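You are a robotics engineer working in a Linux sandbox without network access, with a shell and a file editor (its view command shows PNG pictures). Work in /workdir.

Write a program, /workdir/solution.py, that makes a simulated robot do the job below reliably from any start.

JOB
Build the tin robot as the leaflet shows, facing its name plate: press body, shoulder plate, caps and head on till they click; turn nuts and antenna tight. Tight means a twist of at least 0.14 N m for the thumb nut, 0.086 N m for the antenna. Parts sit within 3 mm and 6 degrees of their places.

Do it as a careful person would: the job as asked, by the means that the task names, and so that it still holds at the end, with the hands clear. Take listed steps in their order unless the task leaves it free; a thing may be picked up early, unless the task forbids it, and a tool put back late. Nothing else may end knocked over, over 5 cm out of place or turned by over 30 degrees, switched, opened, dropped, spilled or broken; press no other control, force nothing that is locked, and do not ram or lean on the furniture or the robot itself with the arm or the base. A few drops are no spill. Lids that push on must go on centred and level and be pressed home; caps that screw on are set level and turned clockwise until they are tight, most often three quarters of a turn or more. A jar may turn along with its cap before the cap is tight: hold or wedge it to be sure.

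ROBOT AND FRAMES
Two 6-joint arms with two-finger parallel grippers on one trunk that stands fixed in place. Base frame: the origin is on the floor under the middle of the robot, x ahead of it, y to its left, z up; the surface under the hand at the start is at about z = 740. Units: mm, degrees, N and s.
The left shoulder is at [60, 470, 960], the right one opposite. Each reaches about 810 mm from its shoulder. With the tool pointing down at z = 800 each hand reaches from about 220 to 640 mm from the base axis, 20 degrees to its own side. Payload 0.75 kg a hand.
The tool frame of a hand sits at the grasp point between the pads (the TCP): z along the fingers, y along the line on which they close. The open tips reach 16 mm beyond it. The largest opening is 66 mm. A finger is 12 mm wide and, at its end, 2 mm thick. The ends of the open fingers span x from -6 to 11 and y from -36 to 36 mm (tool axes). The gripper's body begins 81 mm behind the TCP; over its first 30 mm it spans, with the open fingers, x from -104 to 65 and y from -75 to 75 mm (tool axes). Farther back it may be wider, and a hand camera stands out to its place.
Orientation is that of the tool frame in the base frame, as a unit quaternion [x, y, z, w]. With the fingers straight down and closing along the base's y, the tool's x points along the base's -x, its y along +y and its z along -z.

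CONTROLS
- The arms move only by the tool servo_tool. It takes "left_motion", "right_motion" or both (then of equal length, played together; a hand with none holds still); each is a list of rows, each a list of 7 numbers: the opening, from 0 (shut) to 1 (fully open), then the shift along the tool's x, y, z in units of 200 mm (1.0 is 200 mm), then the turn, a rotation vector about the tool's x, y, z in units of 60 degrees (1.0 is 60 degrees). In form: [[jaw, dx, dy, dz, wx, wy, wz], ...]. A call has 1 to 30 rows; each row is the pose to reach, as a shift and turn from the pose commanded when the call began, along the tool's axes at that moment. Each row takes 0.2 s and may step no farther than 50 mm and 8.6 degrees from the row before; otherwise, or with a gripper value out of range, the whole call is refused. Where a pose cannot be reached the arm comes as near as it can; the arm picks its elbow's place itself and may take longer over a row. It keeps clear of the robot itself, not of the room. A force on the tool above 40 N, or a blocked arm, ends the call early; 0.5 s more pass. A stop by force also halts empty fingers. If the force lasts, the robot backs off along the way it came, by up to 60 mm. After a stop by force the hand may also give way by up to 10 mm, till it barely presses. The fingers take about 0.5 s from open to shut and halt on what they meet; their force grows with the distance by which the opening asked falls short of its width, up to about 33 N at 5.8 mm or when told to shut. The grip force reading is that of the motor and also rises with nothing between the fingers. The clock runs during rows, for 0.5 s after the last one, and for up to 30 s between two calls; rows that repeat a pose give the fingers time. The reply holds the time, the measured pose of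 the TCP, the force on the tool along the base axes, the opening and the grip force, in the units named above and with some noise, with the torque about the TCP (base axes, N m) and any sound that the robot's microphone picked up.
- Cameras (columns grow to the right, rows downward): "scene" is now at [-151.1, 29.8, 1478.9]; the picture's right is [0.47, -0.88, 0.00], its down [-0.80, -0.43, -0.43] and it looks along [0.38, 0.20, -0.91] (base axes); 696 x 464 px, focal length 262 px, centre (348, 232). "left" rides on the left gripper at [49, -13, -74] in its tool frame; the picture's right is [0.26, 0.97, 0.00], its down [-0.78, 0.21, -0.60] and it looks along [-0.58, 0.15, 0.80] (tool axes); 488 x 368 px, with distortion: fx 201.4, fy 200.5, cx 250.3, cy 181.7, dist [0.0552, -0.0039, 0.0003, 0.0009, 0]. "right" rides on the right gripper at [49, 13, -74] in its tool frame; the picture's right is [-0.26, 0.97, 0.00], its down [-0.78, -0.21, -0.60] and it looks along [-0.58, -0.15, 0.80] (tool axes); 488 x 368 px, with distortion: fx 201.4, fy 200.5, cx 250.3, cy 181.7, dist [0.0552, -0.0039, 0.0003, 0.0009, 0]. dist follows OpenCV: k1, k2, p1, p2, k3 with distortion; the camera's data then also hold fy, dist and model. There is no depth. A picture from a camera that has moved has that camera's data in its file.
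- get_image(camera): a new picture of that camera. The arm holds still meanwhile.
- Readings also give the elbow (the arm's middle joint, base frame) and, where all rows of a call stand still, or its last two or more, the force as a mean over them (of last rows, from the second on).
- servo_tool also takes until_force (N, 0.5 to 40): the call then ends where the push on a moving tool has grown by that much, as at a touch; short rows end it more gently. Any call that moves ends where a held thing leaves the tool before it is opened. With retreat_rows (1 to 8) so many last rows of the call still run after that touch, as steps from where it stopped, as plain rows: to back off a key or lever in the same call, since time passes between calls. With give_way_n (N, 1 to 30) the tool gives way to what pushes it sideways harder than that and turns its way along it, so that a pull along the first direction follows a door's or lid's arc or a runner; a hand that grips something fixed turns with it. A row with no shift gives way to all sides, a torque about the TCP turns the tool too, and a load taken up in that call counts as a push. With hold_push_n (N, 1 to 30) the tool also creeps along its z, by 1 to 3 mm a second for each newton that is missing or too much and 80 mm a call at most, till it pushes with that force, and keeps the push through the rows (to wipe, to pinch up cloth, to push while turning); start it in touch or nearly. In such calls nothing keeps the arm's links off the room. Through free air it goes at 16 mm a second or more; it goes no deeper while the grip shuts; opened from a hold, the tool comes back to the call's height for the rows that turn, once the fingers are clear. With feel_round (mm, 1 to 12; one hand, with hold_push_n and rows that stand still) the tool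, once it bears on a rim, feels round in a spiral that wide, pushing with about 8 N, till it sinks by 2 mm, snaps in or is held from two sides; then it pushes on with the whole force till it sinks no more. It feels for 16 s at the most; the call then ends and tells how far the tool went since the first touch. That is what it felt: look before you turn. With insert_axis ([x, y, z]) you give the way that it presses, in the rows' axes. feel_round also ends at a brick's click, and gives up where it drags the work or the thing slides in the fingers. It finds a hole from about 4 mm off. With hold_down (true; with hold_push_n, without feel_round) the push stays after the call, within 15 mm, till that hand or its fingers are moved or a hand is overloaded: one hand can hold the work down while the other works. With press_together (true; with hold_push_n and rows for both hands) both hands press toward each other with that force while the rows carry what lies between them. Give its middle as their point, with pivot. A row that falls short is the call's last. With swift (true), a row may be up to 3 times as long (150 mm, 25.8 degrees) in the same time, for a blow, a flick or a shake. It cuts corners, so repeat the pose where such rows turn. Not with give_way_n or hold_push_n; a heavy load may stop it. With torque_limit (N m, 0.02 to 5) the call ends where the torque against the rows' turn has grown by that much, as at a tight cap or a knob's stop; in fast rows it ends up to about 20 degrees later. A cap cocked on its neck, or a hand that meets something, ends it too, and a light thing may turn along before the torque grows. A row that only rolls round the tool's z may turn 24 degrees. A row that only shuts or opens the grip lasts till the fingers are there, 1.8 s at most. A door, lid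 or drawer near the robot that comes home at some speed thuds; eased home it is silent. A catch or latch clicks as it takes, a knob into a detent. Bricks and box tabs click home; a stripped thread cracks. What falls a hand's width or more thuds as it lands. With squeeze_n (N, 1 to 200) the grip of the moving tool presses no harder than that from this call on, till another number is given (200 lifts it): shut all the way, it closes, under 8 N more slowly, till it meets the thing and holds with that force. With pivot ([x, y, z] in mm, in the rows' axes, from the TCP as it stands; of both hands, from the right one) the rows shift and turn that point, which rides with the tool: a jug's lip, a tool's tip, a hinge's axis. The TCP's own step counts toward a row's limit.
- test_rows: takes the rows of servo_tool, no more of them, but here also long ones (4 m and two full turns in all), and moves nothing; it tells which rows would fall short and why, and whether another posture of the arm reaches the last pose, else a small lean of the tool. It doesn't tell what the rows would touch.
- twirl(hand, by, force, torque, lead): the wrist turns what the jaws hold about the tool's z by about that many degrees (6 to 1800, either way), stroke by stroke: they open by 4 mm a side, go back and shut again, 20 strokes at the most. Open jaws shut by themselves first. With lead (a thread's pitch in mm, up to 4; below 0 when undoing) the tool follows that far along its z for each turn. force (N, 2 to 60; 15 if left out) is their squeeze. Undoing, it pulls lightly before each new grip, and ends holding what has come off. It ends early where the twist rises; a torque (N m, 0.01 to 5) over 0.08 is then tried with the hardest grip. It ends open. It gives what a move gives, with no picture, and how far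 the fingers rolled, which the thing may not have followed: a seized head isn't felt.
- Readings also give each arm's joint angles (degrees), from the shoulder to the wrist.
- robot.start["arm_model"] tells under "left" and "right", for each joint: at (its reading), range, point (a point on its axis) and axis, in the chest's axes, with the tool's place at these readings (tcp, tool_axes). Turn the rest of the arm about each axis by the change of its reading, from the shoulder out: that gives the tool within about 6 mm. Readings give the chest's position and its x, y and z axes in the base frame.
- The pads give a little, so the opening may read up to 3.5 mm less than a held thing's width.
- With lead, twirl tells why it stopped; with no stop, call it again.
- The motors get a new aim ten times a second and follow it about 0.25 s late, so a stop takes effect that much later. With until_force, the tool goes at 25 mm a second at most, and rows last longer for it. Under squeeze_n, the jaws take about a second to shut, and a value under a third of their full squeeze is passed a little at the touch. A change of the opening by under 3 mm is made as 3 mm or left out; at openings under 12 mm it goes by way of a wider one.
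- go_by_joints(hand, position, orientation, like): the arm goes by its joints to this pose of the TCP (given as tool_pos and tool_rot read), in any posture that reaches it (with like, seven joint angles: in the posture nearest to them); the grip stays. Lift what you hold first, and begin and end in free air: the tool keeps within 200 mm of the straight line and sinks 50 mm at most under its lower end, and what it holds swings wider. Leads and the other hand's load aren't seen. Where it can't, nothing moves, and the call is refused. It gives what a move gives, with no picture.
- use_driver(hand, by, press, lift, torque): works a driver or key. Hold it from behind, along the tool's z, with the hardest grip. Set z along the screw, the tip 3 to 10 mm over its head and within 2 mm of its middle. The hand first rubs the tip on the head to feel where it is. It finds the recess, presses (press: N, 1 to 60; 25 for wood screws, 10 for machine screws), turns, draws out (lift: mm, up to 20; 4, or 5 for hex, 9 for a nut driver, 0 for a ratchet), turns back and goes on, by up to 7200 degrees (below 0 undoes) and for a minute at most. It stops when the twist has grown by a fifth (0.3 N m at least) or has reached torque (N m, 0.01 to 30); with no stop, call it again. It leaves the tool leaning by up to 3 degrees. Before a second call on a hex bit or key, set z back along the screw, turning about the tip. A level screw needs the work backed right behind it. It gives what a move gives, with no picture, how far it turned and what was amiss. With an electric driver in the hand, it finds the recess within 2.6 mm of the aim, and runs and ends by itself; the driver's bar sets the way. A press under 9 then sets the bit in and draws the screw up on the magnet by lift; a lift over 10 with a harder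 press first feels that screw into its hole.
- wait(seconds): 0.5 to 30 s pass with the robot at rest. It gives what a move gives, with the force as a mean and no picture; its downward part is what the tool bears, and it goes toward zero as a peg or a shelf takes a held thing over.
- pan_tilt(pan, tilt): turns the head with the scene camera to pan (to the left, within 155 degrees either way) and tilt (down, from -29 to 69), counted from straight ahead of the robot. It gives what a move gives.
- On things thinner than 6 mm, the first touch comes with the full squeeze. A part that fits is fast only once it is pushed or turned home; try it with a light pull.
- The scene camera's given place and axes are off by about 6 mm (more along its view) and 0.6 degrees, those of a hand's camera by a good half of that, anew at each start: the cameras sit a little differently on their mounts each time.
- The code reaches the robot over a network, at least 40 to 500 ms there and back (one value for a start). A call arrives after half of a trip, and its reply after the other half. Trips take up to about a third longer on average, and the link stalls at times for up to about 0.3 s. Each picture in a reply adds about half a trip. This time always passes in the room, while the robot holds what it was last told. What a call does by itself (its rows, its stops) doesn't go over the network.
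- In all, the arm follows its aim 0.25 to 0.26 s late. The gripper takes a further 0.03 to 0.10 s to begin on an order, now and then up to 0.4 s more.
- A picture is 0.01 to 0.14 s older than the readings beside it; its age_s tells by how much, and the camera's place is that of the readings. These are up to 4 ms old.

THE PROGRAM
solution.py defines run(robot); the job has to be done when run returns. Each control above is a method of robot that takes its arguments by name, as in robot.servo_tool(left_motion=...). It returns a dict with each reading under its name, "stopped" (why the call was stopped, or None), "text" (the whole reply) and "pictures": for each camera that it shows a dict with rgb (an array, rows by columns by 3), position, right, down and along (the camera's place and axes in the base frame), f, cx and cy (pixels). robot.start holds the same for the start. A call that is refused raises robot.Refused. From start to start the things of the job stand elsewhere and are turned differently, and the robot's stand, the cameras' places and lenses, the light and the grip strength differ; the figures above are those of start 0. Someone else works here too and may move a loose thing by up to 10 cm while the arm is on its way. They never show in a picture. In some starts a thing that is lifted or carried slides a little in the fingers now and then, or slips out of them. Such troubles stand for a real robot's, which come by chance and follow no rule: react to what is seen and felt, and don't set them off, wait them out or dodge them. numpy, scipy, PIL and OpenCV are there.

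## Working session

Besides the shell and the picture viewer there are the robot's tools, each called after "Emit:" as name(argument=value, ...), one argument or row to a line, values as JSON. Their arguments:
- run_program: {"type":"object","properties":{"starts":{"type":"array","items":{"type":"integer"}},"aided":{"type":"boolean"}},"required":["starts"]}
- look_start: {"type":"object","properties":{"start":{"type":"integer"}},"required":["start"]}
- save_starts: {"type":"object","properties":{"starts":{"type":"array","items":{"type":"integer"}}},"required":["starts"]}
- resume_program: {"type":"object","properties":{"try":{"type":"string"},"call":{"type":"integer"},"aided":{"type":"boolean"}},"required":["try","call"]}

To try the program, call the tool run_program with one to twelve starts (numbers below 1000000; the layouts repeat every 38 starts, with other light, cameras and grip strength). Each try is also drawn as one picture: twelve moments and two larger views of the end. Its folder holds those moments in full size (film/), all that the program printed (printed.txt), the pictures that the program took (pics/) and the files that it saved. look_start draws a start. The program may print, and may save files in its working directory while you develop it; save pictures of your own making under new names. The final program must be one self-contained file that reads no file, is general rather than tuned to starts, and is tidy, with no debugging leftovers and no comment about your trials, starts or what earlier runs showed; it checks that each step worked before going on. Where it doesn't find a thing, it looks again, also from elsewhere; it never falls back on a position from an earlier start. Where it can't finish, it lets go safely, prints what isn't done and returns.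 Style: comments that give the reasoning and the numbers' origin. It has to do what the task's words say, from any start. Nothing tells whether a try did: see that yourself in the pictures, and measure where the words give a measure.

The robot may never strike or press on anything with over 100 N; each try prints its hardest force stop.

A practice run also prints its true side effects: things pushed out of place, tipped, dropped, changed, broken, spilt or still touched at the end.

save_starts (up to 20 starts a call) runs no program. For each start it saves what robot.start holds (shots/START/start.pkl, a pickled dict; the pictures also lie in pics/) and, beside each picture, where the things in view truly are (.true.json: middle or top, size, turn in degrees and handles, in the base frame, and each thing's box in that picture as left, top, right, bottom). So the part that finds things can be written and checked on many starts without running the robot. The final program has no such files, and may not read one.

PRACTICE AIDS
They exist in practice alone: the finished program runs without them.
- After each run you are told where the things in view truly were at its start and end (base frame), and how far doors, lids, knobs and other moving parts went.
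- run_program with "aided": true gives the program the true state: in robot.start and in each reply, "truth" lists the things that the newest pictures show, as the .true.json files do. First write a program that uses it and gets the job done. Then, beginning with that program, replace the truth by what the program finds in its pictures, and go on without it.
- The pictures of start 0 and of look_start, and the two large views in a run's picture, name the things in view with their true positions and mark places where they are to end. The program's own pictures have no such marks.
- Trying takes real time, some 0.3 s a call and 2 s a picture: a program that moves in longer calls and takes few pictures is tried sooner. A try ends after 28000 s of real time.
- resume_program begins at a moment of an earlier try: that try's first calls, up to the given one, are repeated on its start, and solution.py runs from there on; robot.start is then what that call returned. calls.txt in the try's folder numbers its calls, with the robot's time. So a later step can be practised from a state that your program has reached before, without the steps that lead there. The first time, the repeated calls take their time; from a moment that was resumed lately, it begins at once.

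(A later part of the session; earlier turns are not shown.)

```bash
cd /workdir; cp -r src src_bak11; cat src/c_vision.py src/d_kin.py
```

```text
# ---------------------------------------------------------------------------
# Pictures and colours.
# ---------------------------------------------------------------------------

def ramp(x, zero, one):
    return np.clip((x - zero) / (one - zero), 0, 1)


class Picture:
    """One camera picture. Colours are judged against the green table, which takes out the camera's cast."""

    def __init__(self, data, table_tint=None):
        self.rgb = np.asarray(data['rgb'], np.float32)
        self.height, self.width = self.rgb.shape[:2]
        self.f = np.array([data['f'], data.get('fy', data['f'])])
        self.c = np.array([data['cx'], data['cy']]) - PIXEL_CENTRE
        self.dist = np.array(data.get('dist', np.zeros(5)), float)
        axes = np.c_[data['right'], data['down'], data['along']]
        self.read = pose(data['position'], Rotation.from_matrix(axes).as_matrix())
        logs = np.log(cv2.GaussianBlur(self.rgb, (0, 0), 0.6) + 12)
        tint = np.dstack([logs[..., 0] - logs[..., 1], logs[..., 2] - logs[..., 1], logs.mean(2)])
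        some = tint[::4, ::4].reshape(-1, 3)
        green = some[(some[:, 0] + some[:, 1] < -0.2) & (np.abs(some[:, 0] - some[:, 1]) < 0.3) & (some[:, 2] > 4)]
        self.table_tint = np.median(green, axis=0) if len(green) > 300 or table_tint is None else table_tint
        self.tint = tint - self.table_tint
        self.maps = {}

    def project(self, P):
        xy = P[..., :2] / np.maximum(P[..., 2:], 1)
        r2 = np.minimum((xy * xy).sum(-1, keepdims=True), 4)
        k1, k2, p1, p2, k3 = self.dist
        skew = 2 * xy * (xy @ [p2, p1])[..., None] + r2 * [p2, p1]
        return (xy * (1 + r2 * (k1 + r2 * (k2 + r2 * k3))) + skew) * self.f + self.c

    def rays(self, uv):
        uv = np.asarray(uv, float).reshape(-1, 2)
        P = np.c_[(uv - self.c) / self.f, np.ones(len(uv))] * 100
        for _ in range(5):
            P[:, :2] -= (self.project(P) - uv) / self.f * 85
        return P / np.linalg.norm(P, axis=1, keepdims=True)

    def inside(self, uv, border=3):
        return ((uv >= border) & (uv < [self.width - 1 - border, self.height - 1 - border])).all(-1)

    def likeness(self, colour):
        """How much each pixel looks like the colour, from 0 to 1."""
        if colour not in self.maps:
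            self.maps[colour] = colour_likeness(colour, *np.moveaxis(self.tint, 2, 0)).astype(np.float32)
        return self.maps[colour]

    def look_up(self, colours, uv):
        """The likeness at rows of points, each row with its own colour."""
        out = np.zeros(uv.shape[:-1], np.float32)
        for colour in np.unique(colours):
            rows = colours == colour
            out[rows] = sample(self.likeness(colour), uv[rows])
        return out


def sample(image, uv):
    flat = uv.reshape(len(uv), -1, 2).astype(np.float32)
    out = cv2.remap(image, flat, None, cv2.INTER_LINEAR, borderMode=cv2.BORDER_REPLICATE)
    return out.reshape(uv.shape[:-1] + image.shape[2:])


# The usual tints of the colours from TABLE to HOLE, in the measures of colour_likeness; the last is that of no part.
TINTS = np.array([(0, 0, 0), (1.1, 0.15, -0.35), (-0.24, 0.58, -0.3), (0.35, -0.7, -0.2), (0.74, -0.4, -0.1),
                  (0.18, 0.15, -0.75), (0.18, 0.14, 0), (0.27, 0, 0.25), (0.35, -0.08, 0), (0.2, 0.1, -1.2), (0, 0, 0)])


def colour_likeness(colour, red, blue, light):
    """red and blue are the logarithms of R/G and B/G, light that of the brightness; the table has 0, 0, 0."""
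    if colour == RED:
        return ramp(red, 0.3, 0.7) * ramp(blue, -0.3, -0.05)
    if colour == BLUE:
        return ramp(blue - red, 0.15, 0.5) * ramp(blue, 0.1, 0.3)
    if colour == YELLOW:
        return ramp(red - blue, 0.2, 0.6) * ramp(blue, 0.05, -0.2)
    if colour == ORANGE:
        return ramp(red, 0.35, 0.6) * ramp(blue, 0.0, -0.25)
    if colour in (BLACK, FINGER):
        return ramp(light, -0.25, -0.7) * ramp(red + blue, 0.05, 0.2) * ramp(np.abs(red - blue), 0.4, 0.2)
    if colour == HOLE:
        return ramp(light, -0.1, -0.9)
    if colour == STEEL:
        return ramp(red + blue, 0.08, 0.25) * ramp(np.abs(red - blue), 0.3, 0.15) * ramp(light, -1.0, -0.6)
    if colour == CREAM:
        return ramp(red, 0.08, 0.18) * ramp(red, 0.42, 0.32) * ramp(red - blue, 0.08, 0.16) * ramp(light, -0.6, -0.3)
    if colour == WOOD:
        return ramp(red, 0.2, 0.33) * ramp(red, 0.75, 0.6) * ramp(blue, 0.12, 0.02) * ramp(blue, -0.5, -0.35)
    return ramp(np.hypot(red, blue), 0.2, 0.08) * ramp(light, -1.3, -0.9)


# ---------------------------------------------------------------------------
# Fitting shapes to pictures. Every pose that is not known exactly is a Guess
# in a Belief; a Sighting ties a shape to a picture through a chain of
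# poses. The fit moves the guesses till the shapes' edges lie on the picture's.
# ---------------------------------------------------------------------------

class Guess:
    """An uncertain pose. Its errors are small steps in its own frame."""

    def __init__(self, T):
        self.value = T.copy()

    def link(self):
        return self.value, np.eye(6)

    def move(self, step):
        self.value = self.value @ from_step(step)

    def away_from(self, value):
        return to_step(inv(value) @ self.value)


class Back:
    """A link of a chain, gone through backward."""

    def __init__(self, link):
        self.link = link


def follow(chain):
    """The product of a chain of poses, and how it steps (in the chain's first frame) with each guess in it."""
    T, slopes = np.eye(4), []
    for link in chain:
        backward = isinstance(link, Back)
        link = link.link if backward else link
        if isinstance(link, np.ndarray):
            T = T @ (inv(link) if backward else link)
            continue
        own, slope = link.link()
        if backward:
            slopes.append((link, -adjoint(T) @ slope))
            T = T @ inv(own)
        else:
            T = T @ own
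            slopes.append((link, adjoint(T) @ slope))
    return T, slopes


class Sighting:
    """A shape in a picture. The chain leads from the camera to the shape. With weight 0 it only hides others."""

    def __init__(self, picture, shape, chain, weight=1.0):
        self.picture, self.shape, self.chain, self.weight = picture, shape, chain, weight
        self.points = np.zeros((0, 3))
        self.support = self.seen = 0.0

    def place(self):
        self.T = follow(self.chain)[0]
        self.eye = inv(self.T)[:3, 3]
        centre = apply(self.T, self.shape.centre)
        self.way, self.cone = unit(centre), math.asin(min(self.shape.radius / np.linalg.norm(centre), 1))

    def may_cover(self, other):
        return self.cone > 1.5 or self.way @ other.way > math.cos(min(self.cone + other.cone + 0.03, math.pi))

    def cast(self, rays, margin=0.0):
        return self.shape.cast(self.eye, rays @ self.T[:3, :3], margin)

    def lay_points(self, others, spacing):
        """Spreads points along the edges that the camera can see, with the colours to expect on both sides."""
        picture, shape = self.picture, self.shape
        weights = shape.edge_weights(self.eye)
        edges = np.flatnonzero(weights)
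        ends = apply(self.T, shape.ends[edges])
        ahead = ends[..., 2].min(1) > 10
        edges, ends = edges[ahead], picture.project(ends[ahead])
        lengths = np.linalg.norm(ends[:, 1] - ends[:, 0], axis=1) + 1e-9
        marks = np.arange(spacing / 2, lengths.sum(), spacing)
        k = np.searchsorted(np.cumsum(lengths), marks)
        along = 1 - (np.cumsum(lengths)[k] - marks) / lengths[k]
        edges = edges[k]
        ways = shape.ends[edges, 1] - shape.ends[edges, 0]
        points = shape.ends[edges, 0] + along[:, None] * ways
        P = apply(self.T, points)
        uv = picture.project(P)
        tangents = picture.project(apply(self.T, points + 0.01 * ways)) - uv
        normals = tangents[:, ::-1] * [1, -1] / (np.linalg.norm(tangents, axis=1, keepdims=True) + 1e-12)
        inward = picture.project(apply(self.T, shape.middles[edges])) - uv
        normals *= np.where((normals * inward).sum(1) > 0, -1, 1)[:, None]
        distance = np.linalg.norm(P, axis=1)
        rays = np.concatenate([picture.rays(uv + d * normals) for d in (-1.5, 1.5)])
        depth, colour = np.full(len(rays), np.inf), np.full(len(rays), TABLE)
        keep = picture.inside(uv)
        for other in others:
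            d, c = other.cast(rays)
            colour[d < depth] = c[d < depth]
            depth = np.minimum(depth, d)
            # A finger's outline is less sure than a part's, so points keep 1 mm clear of it.
            margin = 1.0 if other.shape.solid_colours[0] == FINGER and other is not self else -0.15
            keep &= other.cast(P / distance[:, None], margin)[0] > distance - 0.3
        depth, colour = depth.reshape(2, -1), colour.reshape(2, -1)
        # Next to the outline of something nearer, the picture's edge would be that thing's.
        keep &= (depth > distance - 8).all(0) | (colour == shape.colours[edges]).all(0) & (depth > distance - 25).all(0)
        keep &= colour[1] != FINGER
        self.inner = np.where(shape.printed[edges] | np.isinf(depth[0]), shape.colours[edges], colour[0])[keep]
        self.outer = colour[1][keep]
        self.edges, self.along = edges[keep], along[keep]
        self.points, self.uv, self.normals = points[keep], uv[keep], normals[keep]
        self.weights = weights[self.edges] * self.weight * spacing / 3

    def find_edges(self, reach):
        """Looks across each point for the three likeliest edges: strong ones that part the right colours."""
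        if not len(self.points):
            return
        steps = np.arange(-reach - 2, reach + 2.1, 0.5)
        across = self.uv[:, None] + steps[:, None] * self.normals[:, None]
        beside = (self.normals[:, ::-1] * [1, -1])[:, None]
        rgb = sum(sample(self.picture.rgb, across + d * beside) for d in (-1, 0, 1)) / 3
        slope = np.linalg.norm(rgb[:, 5:-3] - rgb[:, 3:-5] + rgb[:, 6:-2] - rgb[:, 2:-6], axis=2) / 3
        inner, outer = (self.picture.look_up(c, across) for c in (self.inner, self.outer))
        parts = np.maximum(inner[:, :-8] - inner[:, 8:], 0) + np.maximum(outer[:, 8:] - outer[:, :-8], 0)
        # Where no table shows beyond an outline, the background is unknown and only the inner colour can tell.
        unknown = (self.outer == TABLE) & (outer[:, len(steps) // 2:].max(1) < 0.5)
        parts += 0.55 * inner[:, :-8] * unknown[:, None]
        fits = np.where((self.inner == self.outer)[:, None], 0.1 + 0.3 * (inner[:, :-8] + inner[:, 8:]),
                        0.1 + 0.9 * np.minimum(parts, 1))
        score = slope ** 2 / (slope ** 2 + 10 ** 2) * fits
        before, at, after = slope[:, :-2], slope[:, 1:-1], slope[:, 2:]
        score = score[:, 1:-1] * (at >= before) * (at > after) * (0.5 + 0.5 * at / (at.max(1, keepdims=True) + 1e-6))
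        offsets = steps[5:-5] + 0.25 * (before - after) / np.minimum(before - 2 * at + after, -1e-6)
        best = np.argsort(-score, axis=1)[:, :3]
        self.scores = np.take_along_axis(score, best, 1)
        self.offsets = np.where(self.scores > 0, np.take_along_axis(offsets, best, 1), 0)

    def pull(self, width):
        """The normal equations for a step in the camera's frame; edges beyond `width` pixels fade out."""
        T, slopes = follow(self.chain)
        P = apply(T, self.points)
        gaps = self.offsets - ((self.picture.project(P) - self.uv) * self.normals).sum(1)[:, None]
        odds = self.scores * np.exp(-0.5 * (gaps / width) ** 2)
        shares = odds / (odds.sum(1, keepdims=True) + 0.15)
        n = self.normals * self.picture.f / P[:, 2:]
        g = np.c_[n, -(n * P[:, :2]).sum(1) / P[:, 2]]
        # The last three columns stand for errors that all points share: a swollen outline and a small shift.
        J = np.c_[g, np.cross(P, g) * RAD, np.full(len(P), SWELL), self.normals * SLIDE]
        w = self.weights / max(EDGE_NOISE, 0.5 * width) ** 2
        self.shares = shares.sum(1)
        self.gaps = (shares * gaps).sum(1) / (self.shares + 1e-9)
        self.seen = self.weights.sum() / self.weight
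        self.support = (self.weights * self.shares).sum() / self.weights.sum()
        H, b = (J.T * (w * self.shares)) @ J, J.T @ (w * self.shares * self.gaps)
        shared = H[:6, 6:] @ np.linalg.inv(H[6:, 6:] + np.eye(3))
        return H[:6, :6] - shared @ H[6:, :6], b[:6] - shared @ b[6:], slopes


def lay_out(sightings, spacing):
    for s in sightings:
        s.place()
    active = [s for s in sightings if s.weight]
    for s in active:
        s.lay_points([o for o in sightings if o.picture is s.picture and o.may_cover(s)], spacing)
    return [s for s in active if len(s.points)]


class Belief:
    """A set of guesses with their joint covariance: a Kalman filter whose measurements are pictures."""

    def __init__(self, *pairs):
        self.slots, self.cov = {}, np.zeros((0, 0))
        for guess, spread in pairs:
            self.add(guess, spread)

    def add(self, guess, spread):
        self.slots[guess] = len(self.cov) + np.arange(len(spread))
        self.cov = np.pad(self.cov, (0, len(spread)))
        self.loosen(guess, spread)
        return guess

    def drop(self, guess):
        gone = self.slots.pop(guess, None)
        if gone is not None:
            self.cov = np.delete(np.delete(self.cov, gone, 0), gone, 1)
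            self.slots = {g: k - len(gone) * (k[0] > gone[0]) for g, k in self.slots.items()}

    def loosen(self, guess, spread, keep=1.0):
        """Scales what is known of the guess by `keep` and adds fresh doubt."""
        k = self.slots[guess]
        self.cov[k] *= np.reshape(keep, (-1, 1))
        self.cov[:, k] *= keep
        self.cov[k, k] += np.square(spread) + 1e-8

    def rows(self, slopes):
        S = np.zeros((6, len(self.cov)))
        for guess, slope in slopes:
            if guess in self.slots:
                S[:, self.slots[guess]] += slope
        return S

    def doubt(self, chain):
        """The covariance of a chain's product, as a step in its last frame."""
        T, slopes = follow(chain)
        S = adjoint(inv(T)) @ self.rows(slopes)
        return S @ self.cov @ S.T

    def save(self):
        return {g: g.value for g in self.slots}, dict(self.slots), self.cov.copy()

    def restore(self, saved):
        for guess, value in saved[0].items():
            guess.value = value
        self.slots, self.cov = dict(saved[1]), saved[2].copy()

    def fit(self, sightings, reaches):
        """Moves the guesses to fit the pictures, searching `reaches` pixels wide in turn."""
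        before, firmness = {g: g.value for g in self.slots}, np.linalg.inv(self.cov)
        for reach in reaches:
            active = lay_out(sightings, 4 if reach > 4 else 2.5)
            for s in active:
                s.find_edges(reach)
            for width in np.geomspace(0.5 * reach, max(0.2 * reach, 0.9), 4):
                away = np.concatenate([g.away_from(value) for g, value in before.items()])
                H, b = firmness.copy(), -firmness @ away
                for s in active:
                    own_H, own_b, slopes = s.pull(width)
                    S = self.rows(slopes)
                    H += S.T @ own_H @ S
                    b += S.T @ own_b
                step = np.linalg.solve(H, b)
                for guess, k in self.slots.items():
                    guess.move(step[k])
        self.cov = np.linalg.inv(H)
        self.cov = (self.cov + self.cov.T) / 2

    def jump(self, saved):
        """How far the guesses have moved since they were saved, in standard deviations."""
        away = np.concatenate([guess.away_from(value) for guess, value in saved[0].items()])
        return math.sqrt(away @ np.linalg.solve(saved[2], away))

    def pin(self, chain, T, spread):
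        """Takes it as measured that the chain's product is T, to within the spread."""
        now, slopes = follow(chain)
        S = adjoint(inv(now)) @ self.rows(slopes)
        gain = self.cov @ S.T @ np.linalg.inv(S @ self.cov @ S.T + np.diag(np.square(spread)))
        step = gain @ to_step(inv(now) @ T)
        for guess, k in self.slots.items():
            guess.move(step[k])
        self.cov = self.cov - gain @ S @ self.cov


def best_shift(sightings, reach, step=2):
    """The shift in the picture that best puts the sightings' outlines between the right colours, and its merit."""
    active = lay_out(sightings, 4)
    if not active:
        return np.zeros(2), 0.0
    picture = active[0].picture
    uv, normals, inner, outer = (np.concatenate([getattr(s, k) for s in active])
                                 for k in ('uv', 'normals', 'inner', 'outer'))
    use = np.flatnonzero(inner != outer)
    if not len(use):
        return np.zeros(2), 0.0
    use = use[::1 + len(use) // 150]
    grid = np.arange(-reach, reach + 1, step)
    shifts = np.stack(np.meshgrid(grid, grid), -1).reshape(-1, 2)
    within, without = (uv[use, None] + d * normals[use, None] + shifts for d in (-2.5, 2.5))
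    merit = (picture.look_up(inner[use], within) - picture.look_up(inner[use], without)
             + picture.look_up(outer[use], without) - picture.look_up(outer[use], within)).mean(0) / 2
    best = np.argmax(merit * (1 - 0.15 * (shifts ** 2).sum(1) / reach ** 2))
    return shifts[best], float(merit[best])


# ---------------------------------------------------------------------------
# The arm's geometry, and how its true pose differs from its readings.
# ---------------------------------------------------------------------------

class Linkage:
    """Forward and inverse kinematics of one arm, with the lengths taken from robot.start['arm_model']."""

    def __init__(self, start, side):
        model = start['arm_model'][side]
        joints = [0, 1, 3, 4, 5, 6]     # The third entry is a joint that this arm doesn't have.
        points, at = np.array(model['point'])[joints], np.array(model['at'])[joints]
        self.limits = np.array(model['range'], float)[joints]
        self.sign = np.sign(model['axis'][0][2])
        self.shoulder = points[1] + [0, 0, round(start['chest position'][2], -1)]
        self.upper, self.fore, self.hand = np.linalg.norm(
            [points[2] - points[1], points[4] - points[2], model['tcp'] - points[4]], axis=1)
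        upper = points[2] - points[1]
        self.kink = math.degrees(math.atan2(upper[:2] @ turn(Z, self.sign * at[0])[:2, 0], upper[2])) - at[1]

    def frames(self, q):
        """The tool's pose, and the axes of the six joints with a point on each."""
        waist = turn(Z, self.sign * q[0])
        elbow = self.shoulder + (waist @ turn(Y, q[1] + self.kink))[:3, 2] * self.upper
        forearm = waist @ turn(Y, q[1] + q[2] - 90) @ turn(X, self.sign * q[3])
        wrist = elbow + forearm[:3, 0] * self.fore
        axes = forearm @ turn(Y, q[4] + 90) @ turn(Z, self.sign * q[5])
        return (pose(wrist + axes[:3, 2] * self.hand, axes),
                np.array([self.sign * Z, waist[:3, 1], waist[:3, 1], self.sign * forearm[:3, 0], forearm[:3, 1],
                          self.sign * axes[:3, 2]]),
                np.array([self.shoulder, self.shoulder, elbow, wrist, wrist, wrist]))

    def tool(self, q):
        return self.frames(q)[0]

    def slopes(self, q):
        """The tool's pose, and its step along its own axes for one degree of each joint."""
        T, axes, points = self.frames(q)
        R = T[:3, :3]
        return T, np.r_[R.T @ np.cross(axes, T[:3, 3] - points).T * RAD, R.T @ axes.T]

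    def sag_and_drag(self, q):
        """How far each joint settles from its command under the arm's weight, and how far friction makes it trail.

        Both are in degrees, and grow with the levers of the elbow, the wrist and the tool about the joint."""
        T, axes, points = self.frames(q)
        masses = np.array([points[2], points[3], T[:3, 3]])
        levers = np.cross(masses[None] - points[:, None], axes[:, None])[..., 2] / 300
        load, elbow_load = levers[1] @ [0.3, 0.5, 0.5], levers[2] @ [0, 0.5, 0.5]
        return (np.array([0, 0.69 * load + 0.05, 0.5 * elbow_load + 0.1, 1.1 * levers[3, 2], 0.5 * levers[4, 2] + 0.08, 0]),
                np.array([0.34, 0.3 + 0.33 * abs(load), 0.5, 0.17, 0.1, 0.26]))

    def solve(self, T):
        """The joint angles that reach the pose with the elbow up: one set for each way that the wrist can bend."""
        wrist = T[:3, 3] - T[:3, 2] * self.hand - self.shoulder
        span = np.linalg.norm(wrist)
        if not 60 < span < self.upper + self.fore - 1:
            return []
        lift = math.acos((self.upper ** 2 + span ** 2 - self.fore ** 2) / (2 * self.upper * span)) / RAD
        bend = math.acos((self.upper ** 2 + self.fore ** 2 - span ** 2) / (2 * self.upper * self.fore)) / RAD
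        waist = heading(wrist)
        shoulder, elbow = angle_between(wrist, Z) - lift - self.kink, 180 - bend + self.kink
        M = (turn(Z, waist) @ turn(Y, shoulder + elbow - 90))[:3, :3].T @ T[:3, :3]
        pitch = angle_between(M[:, 2], X)
        first, last = heading([-M[2, 2], M[1, 2]]), heading([M[0, 0] * -1, M[0, 1]])
        found = []
        for flip in (0, 180):
            found.append(wrap(np.array([self.sign * waist, shoulder, elbow, self.sign * (first + flip),
                                        -pitch if flip else pitch, self.sign * (last + flip)])))
        return sorted(found, key=lambda q: abs(q[3]))


class TrueTool:
    """The true pose of a tool, as a guess of 24 numbers: what the six joints' readings lack, how the arm's
    foot and the hand are off, and a small rest that holds only near the present posture."""

    SPREAD = [1, 1, 1, 3, 3, 3] + [8, 8, 8, 0.5, 0.5, 0.5] + [1, 1, 1, 0.4, 0.4, 0.4] + [0.6, 0.6, 0.6, 0.2, 0.2, 0.2]

    def __init__(self, linkage):
        self.linkage = linkage
        self.value = np.zeros(24)
        self.q = self.known = None

    def move(self, step):
        self.value = self.value + step

    def away_from(self, value):
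        return self.value - value

    def at(self, q):
        """The true pose of the tool at these readings, and how it steps with the 24 numbers."""
        T, by_joint = self.linkage.slopes(q + self.value[:6])
        foot = shift(*self.linkage.shoulder)
        T = foot @ from_step(self.value[6:12]) @ inv(foot) @ T @ from_step(self.value[12:18] + self.value[18:])
        return T, np.c_[by_joint, adjoint(inv(T) @ foot), np.eye(6), np.eye(6)]

    def link(self):
        if self.known is None or self.known[0] is not self.value or self.known[1] is not self.q:
            self.known = self.value, self.q, self.at(self.q)
        return self.known[2]

    def readings(self, T, margin=0.0):
        """The joint readings at which the true tool has this pose."""
        foot = shift(*self.linkage.shoulder)
        T = foot @ inv(from_step(self.value[6:12])) @ inv(foot) @ T @ inv(from_step(self.value[12:18] + self.value[18:]))
        found = [q - self.value[:6] for q in self.linkage.solve(T)]
        # The shoulder's limit is what ends the reach on the table, so less is kept in hand there.
        margin = margin * np.array([1, 0.25, 1, 1, 1, 1])
        low, high = self.linkage.limits.T
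        return [q for q in found if (q > low + margin).all() and (q < high - margin).all()]
```

```bash
cd /workdir; cat src/f_scene.py
```

```text
# ---------------------------------------------------------------------------
# What the program knows of the table, and how the arms move over it.
# ---------------------------------------------------------------------------

def downward(point, yaw=0.0, pitch=0.0):
    """A tool pointing down with its camera behind it as it faces `yaw`; `pitch` swings the fingers ahead."""
    return shift(*point) @ turn(Z, yaw) @ turn(Y, 180 - pitch)


def raised(T, height):
    return shift(0, 0, height) @ T


class Part:
    """A thing on the table, in a hand or in its place; its chain leads from the base frame to it."""

    def __init__(self, kind):
        self.kind, self.shape = kind, SHAPES[kind]
        self.guess, self.links = None, []       # It has no guess while it is missing.
        self.host = None                        # The part or arm that it rides on.
        self.built = kind == 'stand'
        self.ups = RESTS[kind][:1]              # Which of its directions may be upward.
        self.doubted = False                    # Whether its place rests on one picture alone.
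        self.whence = np.zeros(3)               # Where it was before it was lost.
        self.misses = 0                         # How often in a row a hand has gone for it in vain.

    @property
    def chain(self):
        host = self.host
        return ([] if host is None else [host.tool] if isinstance(host, Arm) else host.chain) + self.links

    @property
    def root(self):
        return self.host.root if isinstance(self.host, Part) else self

    @property
    def T(self):
        return follow(self.chain)[0]

    @property
    def centre(self):
        return apply(self.T, self.shape.centre)


class Scene:
    def __init__(self, robot):
        self.robot, self.belief = robot, Belief()
        self.left, self.right = self.arms = [Arm(robot, side, self.belief) for side in ('left', 'right')]
        self.left.other, self.right.other = self.right, self.left
        self.fixtures = [(np.eye(4), DECK)]     # The poses and shapes of what is only in the way.
        self.table = None                       # The outline of the table's top, as far as it was seen.
        self.kit = [Part(kind) for kind in SHAPES for _ in range(2 if kind in TWINS else 1)]
        for part in self.kit:
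            if part.kind in RACKED:
                self.put(part, self.first('rack'), shift(*RACKED[part.kind]), [1, 0.5, 0.5, 2, 1, 1])
        for arm in self.arms:
            self.place_camera(arm)

    @property
    def parts(self):
        """The parts whose places are known."""
        return [part for part in self.kit if part.root.guess]

    def first(self, kind):
        return next(part for part in self.kit if part.kind == kind)

    def put(self, part, host, T, spread, about=None):
        """Gives the part a new guess: T in the frame of its host, which is a part, an arm or None for the table.

        The spread counts along the host's axes, and its turns are about the part's middle or the point `about`."""
        self.forget(part)
        middle = shift(*(apply(T, part.shape.centre) if about is None else about))
        part.guess = self.belief.add(Guess(middle), spread)
        part.host, part.links = host, [part.guess, inv(middle) @ T]
        if host in self.arms:
            host.held = part

    def lay(self, part, T, slack=3.0, spin=4.0):
        self.put(part, None, T, [slack, slack, 0.15, 0.1, 0.1, spin])
        part.ups = [T[2, :3]]

    def forget(self, part):
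        self.belief.drop(part.guess)
        if part.host in self.arms:
            part.host.held = None
        part.guess, part.links, part.host = None, [], None

    def lose(self, part):
        """A part that fell or was struck may lie any way up."""
        part.whence = part.centre if part.guess else part.whence
        self.forget(part)
        part.ups = RESTS[part.kind]

    # Looking.

    def fingers(self, viewer, arm, weight=0.0):
        chain = [Back(viewer.mount)] + ([] if arm is viewer else [Back(viewer.tool), arm.tool])
        return [Sighting(viewer.picture, FINGERS[s], chain + [shift(0, s * arm.opening / 2, 0)], weight) for s in BOTH]

    def place_camera(self, arm):
        """The fingers show where the hand's camera truly sits. Their long edges are easily taken for
        one another, so the fit is begun from all over the mount's scatter, and the best one is kept."""
        start, fingers, fits = self.belief.save(), self.fingers(arm, arm, 1.0), []
        for offset in product((-4, 0, 4), (-4, 0, 4), (-9, -3, 3, 9)):
            for reaches in ((14, 8, 4), (8, 4, 2)):
                self.belief.restore(start)
                arm.mount.move([*offset, 0, 0, 0])
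                self.belief.fit(fingers, reaches)
                offset = arm.mount.away_from(arm.told_mount)[:3]
            fits.append((sum(finger.support for finger in fingers), self.belief.save()))
        self.belief.restore(max(fits, key=lambda fit: fit[0])[1])
        note('camera', arm.side, arm.mount.away_from(arm.told_mount), np.sort([fit[0] / 2 for fit in fits])[::-4])

    def sightings(self, viewer, wanted):
        """The wanted parts as the viewer's last picture should show them, followed by all that may hide them."""
        eye = [Back(viewer.mount), Back(viewer.tool)]
        found = [Sighting(viewer.picture, part.shape, eye + part.chain) for part in wanted]
        found += [Sighting(viewer.picture, part.shape, eye + part.chain, 0.0) for part in self.parts if part not in wanted]
        found += [Sighting(viewer.picture, PALM, eye + [viewer.other.tool], 0.0), Sighting(viewer.picture, DECK, eye, 0.0)]
        return found + self.fingers(viewer, viewer) + self.fingers(viewer, viewer.other)

    def snap(self, viewer, parts, reach):
        """Shifts the guesses so that the parts cover the right colours, up to `reach` pixels away."""
        sightings = self.sightings(viewer, parts)
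        offset, _ = best_shift(sightings, reach)
        first = sightings[0]
        chain = first.chain + [shift(*first.shape.centre)]
        T, cov = follow(chain)[0], self.belief.cov
        ray = viewer.picture.rays(viewer.picture.project(T[:3, 3]) + offset)[0]
        self.belief.pin(chain, pose(ray * np.linalg.norm(T[:3, 3]), T), [1.5, 1.5, 1.5, 99, 99, 99])
        self.belief.cov = cov

    def fit(self, viewers, parts, reaches=(6, 3, 2), search=0):
        """Fits the parts to the viewers' last pictures. Returns the share of each part's edges that was found.

        A part that isn't found must not bend the calibration, so the fit is then made again without it.
        Of what is built, some 75 % of the edges are found if it is in its place, and 10 % if it has moved."""
        for again in (False, True):
            saved = self.belief.save()
            if search:
                self.snap(viewers[0], parts, search)
            views = [self.sightings(viewer, parts) for viewer in viewers]
            self.belief.fit([s for view in views for s in view], reaches)
            if again or not search or self.belief.jump(saved) < 6:
                break
            # So wide a jump rather means that things on the table are not where they were thought to be.
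            note('  jump', self.belief.jump(saved), [part.kind for part in parts])
            self.belief.restore(saved)
            for root in {part.root for part in parts if part.root.host is None}:
                self.belief.loosen(root.guess, [10, 10, 0, 0, 0, 5])
        seen = {part: sum(view[k].seen for view in views) for k, part in enumerate(parts)}
        found = {part: sum(view[k].seen * view[k].support for view in views) / max(seen[part], 8)
                 for k, part in enumerate(parts)}
        for part in parts:
            # The side of a leg that lies mirrors the table, which hides a quarter of its edges.
            found[part] /= 0.75 if part.kind == 'leg' and abs(part.T[2, 2]) < 0.5 else 1
        note_fit(self, viewers, views, parts, found, seen, self.belief.jump(saved))
        self.seen, self.hidden = seen, [part for part in parts if seen[part] < 8]
        built = [(seen[part], found[part]) for part in parts if part.built]
        self.robot_seen = sum(count * share for count, share in built) >= 0.33 * sum(count for count, _ in built)
        good = [part for part in parts if found[part] > FOUND or part in self.hidden]
        if len(good) < len(parts):
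            self.belief.restore(saved)
            if good:
                self.belief.fit([s for viewer in viewers for s in self.sightings(viewer, good)], reaches)
        return found

    def look(self, viewers, parts, **how):
        for viewer in viewers:
            viewer.shoot()
        return self.fit(viewers, parts, **how)

    def aimed(self, arm, point, axes, distance, spot=(0, -0.2)):
        """The tool's pose with these axes that has the point in view just beyond the fingertips."""
        return pose(point - axes[:3, :3] @ apply(arm.mount.value, unit([*spot, 1]) * distance), axes)

    # Keeping clear.

    def obstacles(self, skip=()):
        return [(part.T, part.shape) for part in self.parts
                if part not in skip and not isinstance(part.host, Arm)] + self.fixtures

    def load(self, arm):
        """The balls of what the arm holds, in the tool's axes."""
        return moved(inv(arm.T) @ arm.held.T, arm.held.shape.balls) if arm.held else np.zeros((0, 4))

    def gaps(self, arm, balls, obstacles, others=None):
        """How far each ball is from the table, the obstacles, the arm's own foot and the other arm (up to 30 mm)."""
        P, r = balls[:, :3], balls[:, 3]
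        gaps = np.minimum(P[:, 2] - TABLE_Z - r, 30)
        for T, shape in obstacles:
            gaps = np.minimum(gaps, shape.gaps(apply(inv(T), P), r))
        foot = np.linalg.norm(P[:, :2] - arm.linkage.shoulder[:2], axis=1) - r - 110
        gaps = np.minimum(gaps, np.where(r < Arm.GIRTH, np.maximum(foot, P[:, 2] - r - arm.linkage.shoulder[2] - 50), 30))
        if others is None:
            others = np.r_[arm.other.balls(), moved(arm.other.T, self.load(arm.other))]
        if len(others):
            # The robot refuses moves that bring its arms within some 20 mm of each other.
            gaps = np.minimum(gaps, (cdist(P, others[:, :3]) - others[:, 3]).min(1) - r - 20)
        return gaps

    def free(self, arm, corners, obstacles, margin, ends=(0, -1)):
        """Whether a path of readings keeps the margin clear of everything, or as much as its given ends allow."""
        path = [corners[0]]
        for a, b in zip(corners, corners[1:]):
            path += list(np.linspace(a, b, 2 + int((np.abs(b - a) * [10, 10, 7, 4, 4, 2]).sum() / 14))[1:])
        load, opening = self.load(arm), max(arm.opening, arm.jaw)
        balls = np.array([np.r_[arm.balls(q, opening), moved(arm.tool.at(q)[0], load)] for q in path])
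        gaps = self.gaps(arm, balls.reshape(-1, 4), obstacles).reshape(len(path), -1)
        wanted = np.full(gaps.shape, margin)
        for end in ends:
            away = np.linalg.norm(balls[..., :3] - balls[end, :, :3], axis=2)
            wanted = np.minimum(wanted, gaps[end].min() - 1.5 + 0.12 * away)
        return (gaps >= wanted).all()

    def exits(self, arm, q, height, obstacles, margin):
        """Yields free ways from q up to a height: straight up, toward the shoulder or out to a side."""
        T = arm.tool.at(q)[0]
        inward = heading(arm.linkage.shoulder - T[:3, 3])
        asides = [shift(*(turn(Z, inward + angle)[:3, 0] * length)) for angle, length in (
            (0, 0), (0, 50), (90, 60), (-90, 60), (180, 60), (0, 120), (60, 130), (-60, 130), (0, 220))]
        if arm.held and height > T[2, 3]:
            # What falls may bounce by half its height, so a load only goes up away from the table's edge, if it can.
            options = [shift(*(turn(Z, angle)[:3, 0] * length)) for length in (0, 50, 100, 150) for angle in range(0, 360, 30)]
            asides[:0] = islice((aside for aside in options[11:] if self.beyond_table((aside @ T)[:2, 3]) < (TABLE_Z - height) * 0.6), 8)
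        for aside in asides:
            low, top = (arm.posture(aside @ raised(T, max(z - T[2, 3], 0)), q, 1.0) for z in (0, height))
            for way in ([q, top], [q, low, top]):
                if all(p is not None for p in way) and self.free(arm, way, obstacles, margin, [0]):
                    yield way
                    break

    def route(self, arm, goal):
        """The lowest free path: a part that slips has the least way to fall."""
        obstacles = self.obstacles()
        for margin in (15.0, 7.0):
            if self.free(arm, [arm.q, goal], obstacles, margin):
                return [goal]
            for height in (815, 860, 910, 970, 1040, 1120):
                ups, downs = (list(islice(self.exits(arm, q, height, obstacles, margin), 3)) for q in (arm.q, goal))
                for up, down in product(ups, downs):
                    if self.free(arm, [up[-1], down[-1]], obstacles, margin):
                        return up[1:] + down[::-1]
        return None

    def travel(self, arm, goal, jaw=None):
        """Takes the arm through free air to these readings; the other arm makes way if need be."""
        if goal is None:
            raise Trouble('a place is out of reach of the %s arm' % arm.side)
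        # Each call counts from the one before, so the command drifts: by a millimetre in ten calls.
        if not arm.sure or arm.calls > 10 and not arm.held:
            arm.regain_aim()
        balls = np.r_[arm.balls(goal), moved(arm.tool.at(goal)[0], self.load(arm))]
        crowded = (self.gaps(arm, balls, ()) < np.minimum(self.gaps(arm, balls, (), ()), 5)).any()
        corners = None if crowded and not self.parked(arm.other) else self.route(arm, goal)
        if corners is None and not self.parked(arm.other) and not arm.other.held:
            self.park(arm.other)
            corners = self.route(arm, goal)
        if corners is None:
            raise Trouble('no free way was found for the %s arm' % arm.side)
        aims, last = [], arm.q
        for q in corners:
            if np.abs(q - last).max() > 0.2 or q is goal:
                # The arm follows 0.25 s late; a repeated row keeps it from cutting the corner.
                aims += arm.lead([q], last) * (1 if q is goal else 2)
                last = q
        arm.play(aims, jaw)

    def rest_posture(self, arm):
        """High up and on the arm's own side, with the wrist rolled as it is."""
        inward = -np.sign(arm.linkage.shoulder[1])
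        return np.array([arm.linkage.sign * inward * 10, -12, 100, 0, 85, arm.q[5]])

    def parked(self, arm):
        return np.abs(arm.q - self.rest_posture(arm)).max() < 4

    def park(self, arm):
        if not self.parked(arm):
            goal = self.rest_posture(arm)
            if self.route(arm, goal) is None:
                raise Trouble('the %s arm has no free way out' % arm.side)
            self.travel(arm, goal)

    def watch(self, viewer, point, subjects, worker_postures=()):
        """Brings the viewer's camera to where it sees the most of the subjects from the side, clear of the other arm."""
        worker, obstacles = viewer.other, self.obstacles()
        others = np.concatenate([worker.balls(q) for q in [worker.q, *worker_postures]]
                                + [moved(worker.T, self.load(worker))])
        facing = heading(point - viewer.linkage.shoulder)
        sightings = [s for s in self.sightings(viewer, subjects) if s.chain[1:2] and isinstance(s.chain[1], Back)]
        places = [follow(s.chain[2:])[0] for s in sightings]
        own, options = self.fingers(viewer, viewer), []
        for yaw in facing + np.arange(-75, 76, 15):
            for pitch in (45, 30, 15, 60):
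                for distance in (190, 215, 240, 280):
                    T = self.aimed(viewer, point, downward(point, yaw, pitch), distance)
                    q = viewer.posture(T)
                    if q is None or self.gaps(viewer, viewer.balls(q), obstacles, others).min() < 12:
                        continue
                    for s, place in zip(sightings, places):
                        s.chain = [inv(T @ viewer.mount.value) @ place]
                    lay_out(sightings + own, 5)
                    merit = np.sqrt([s.weights.sum() for s in sightings[:len(subjects)]]).prod() ** (1 / len(subjects))
                    options.append((merit * (1 - np.abs(q - viewer.q).sum() / 3000), q))
                    break
        for _, q in sorted(options, key=lambda option: -option[0])[:4]:
            if self.route(viewer, q) is not None:
                self.travel(viewer, q, Arm.FULL)
                return True
        return False
```

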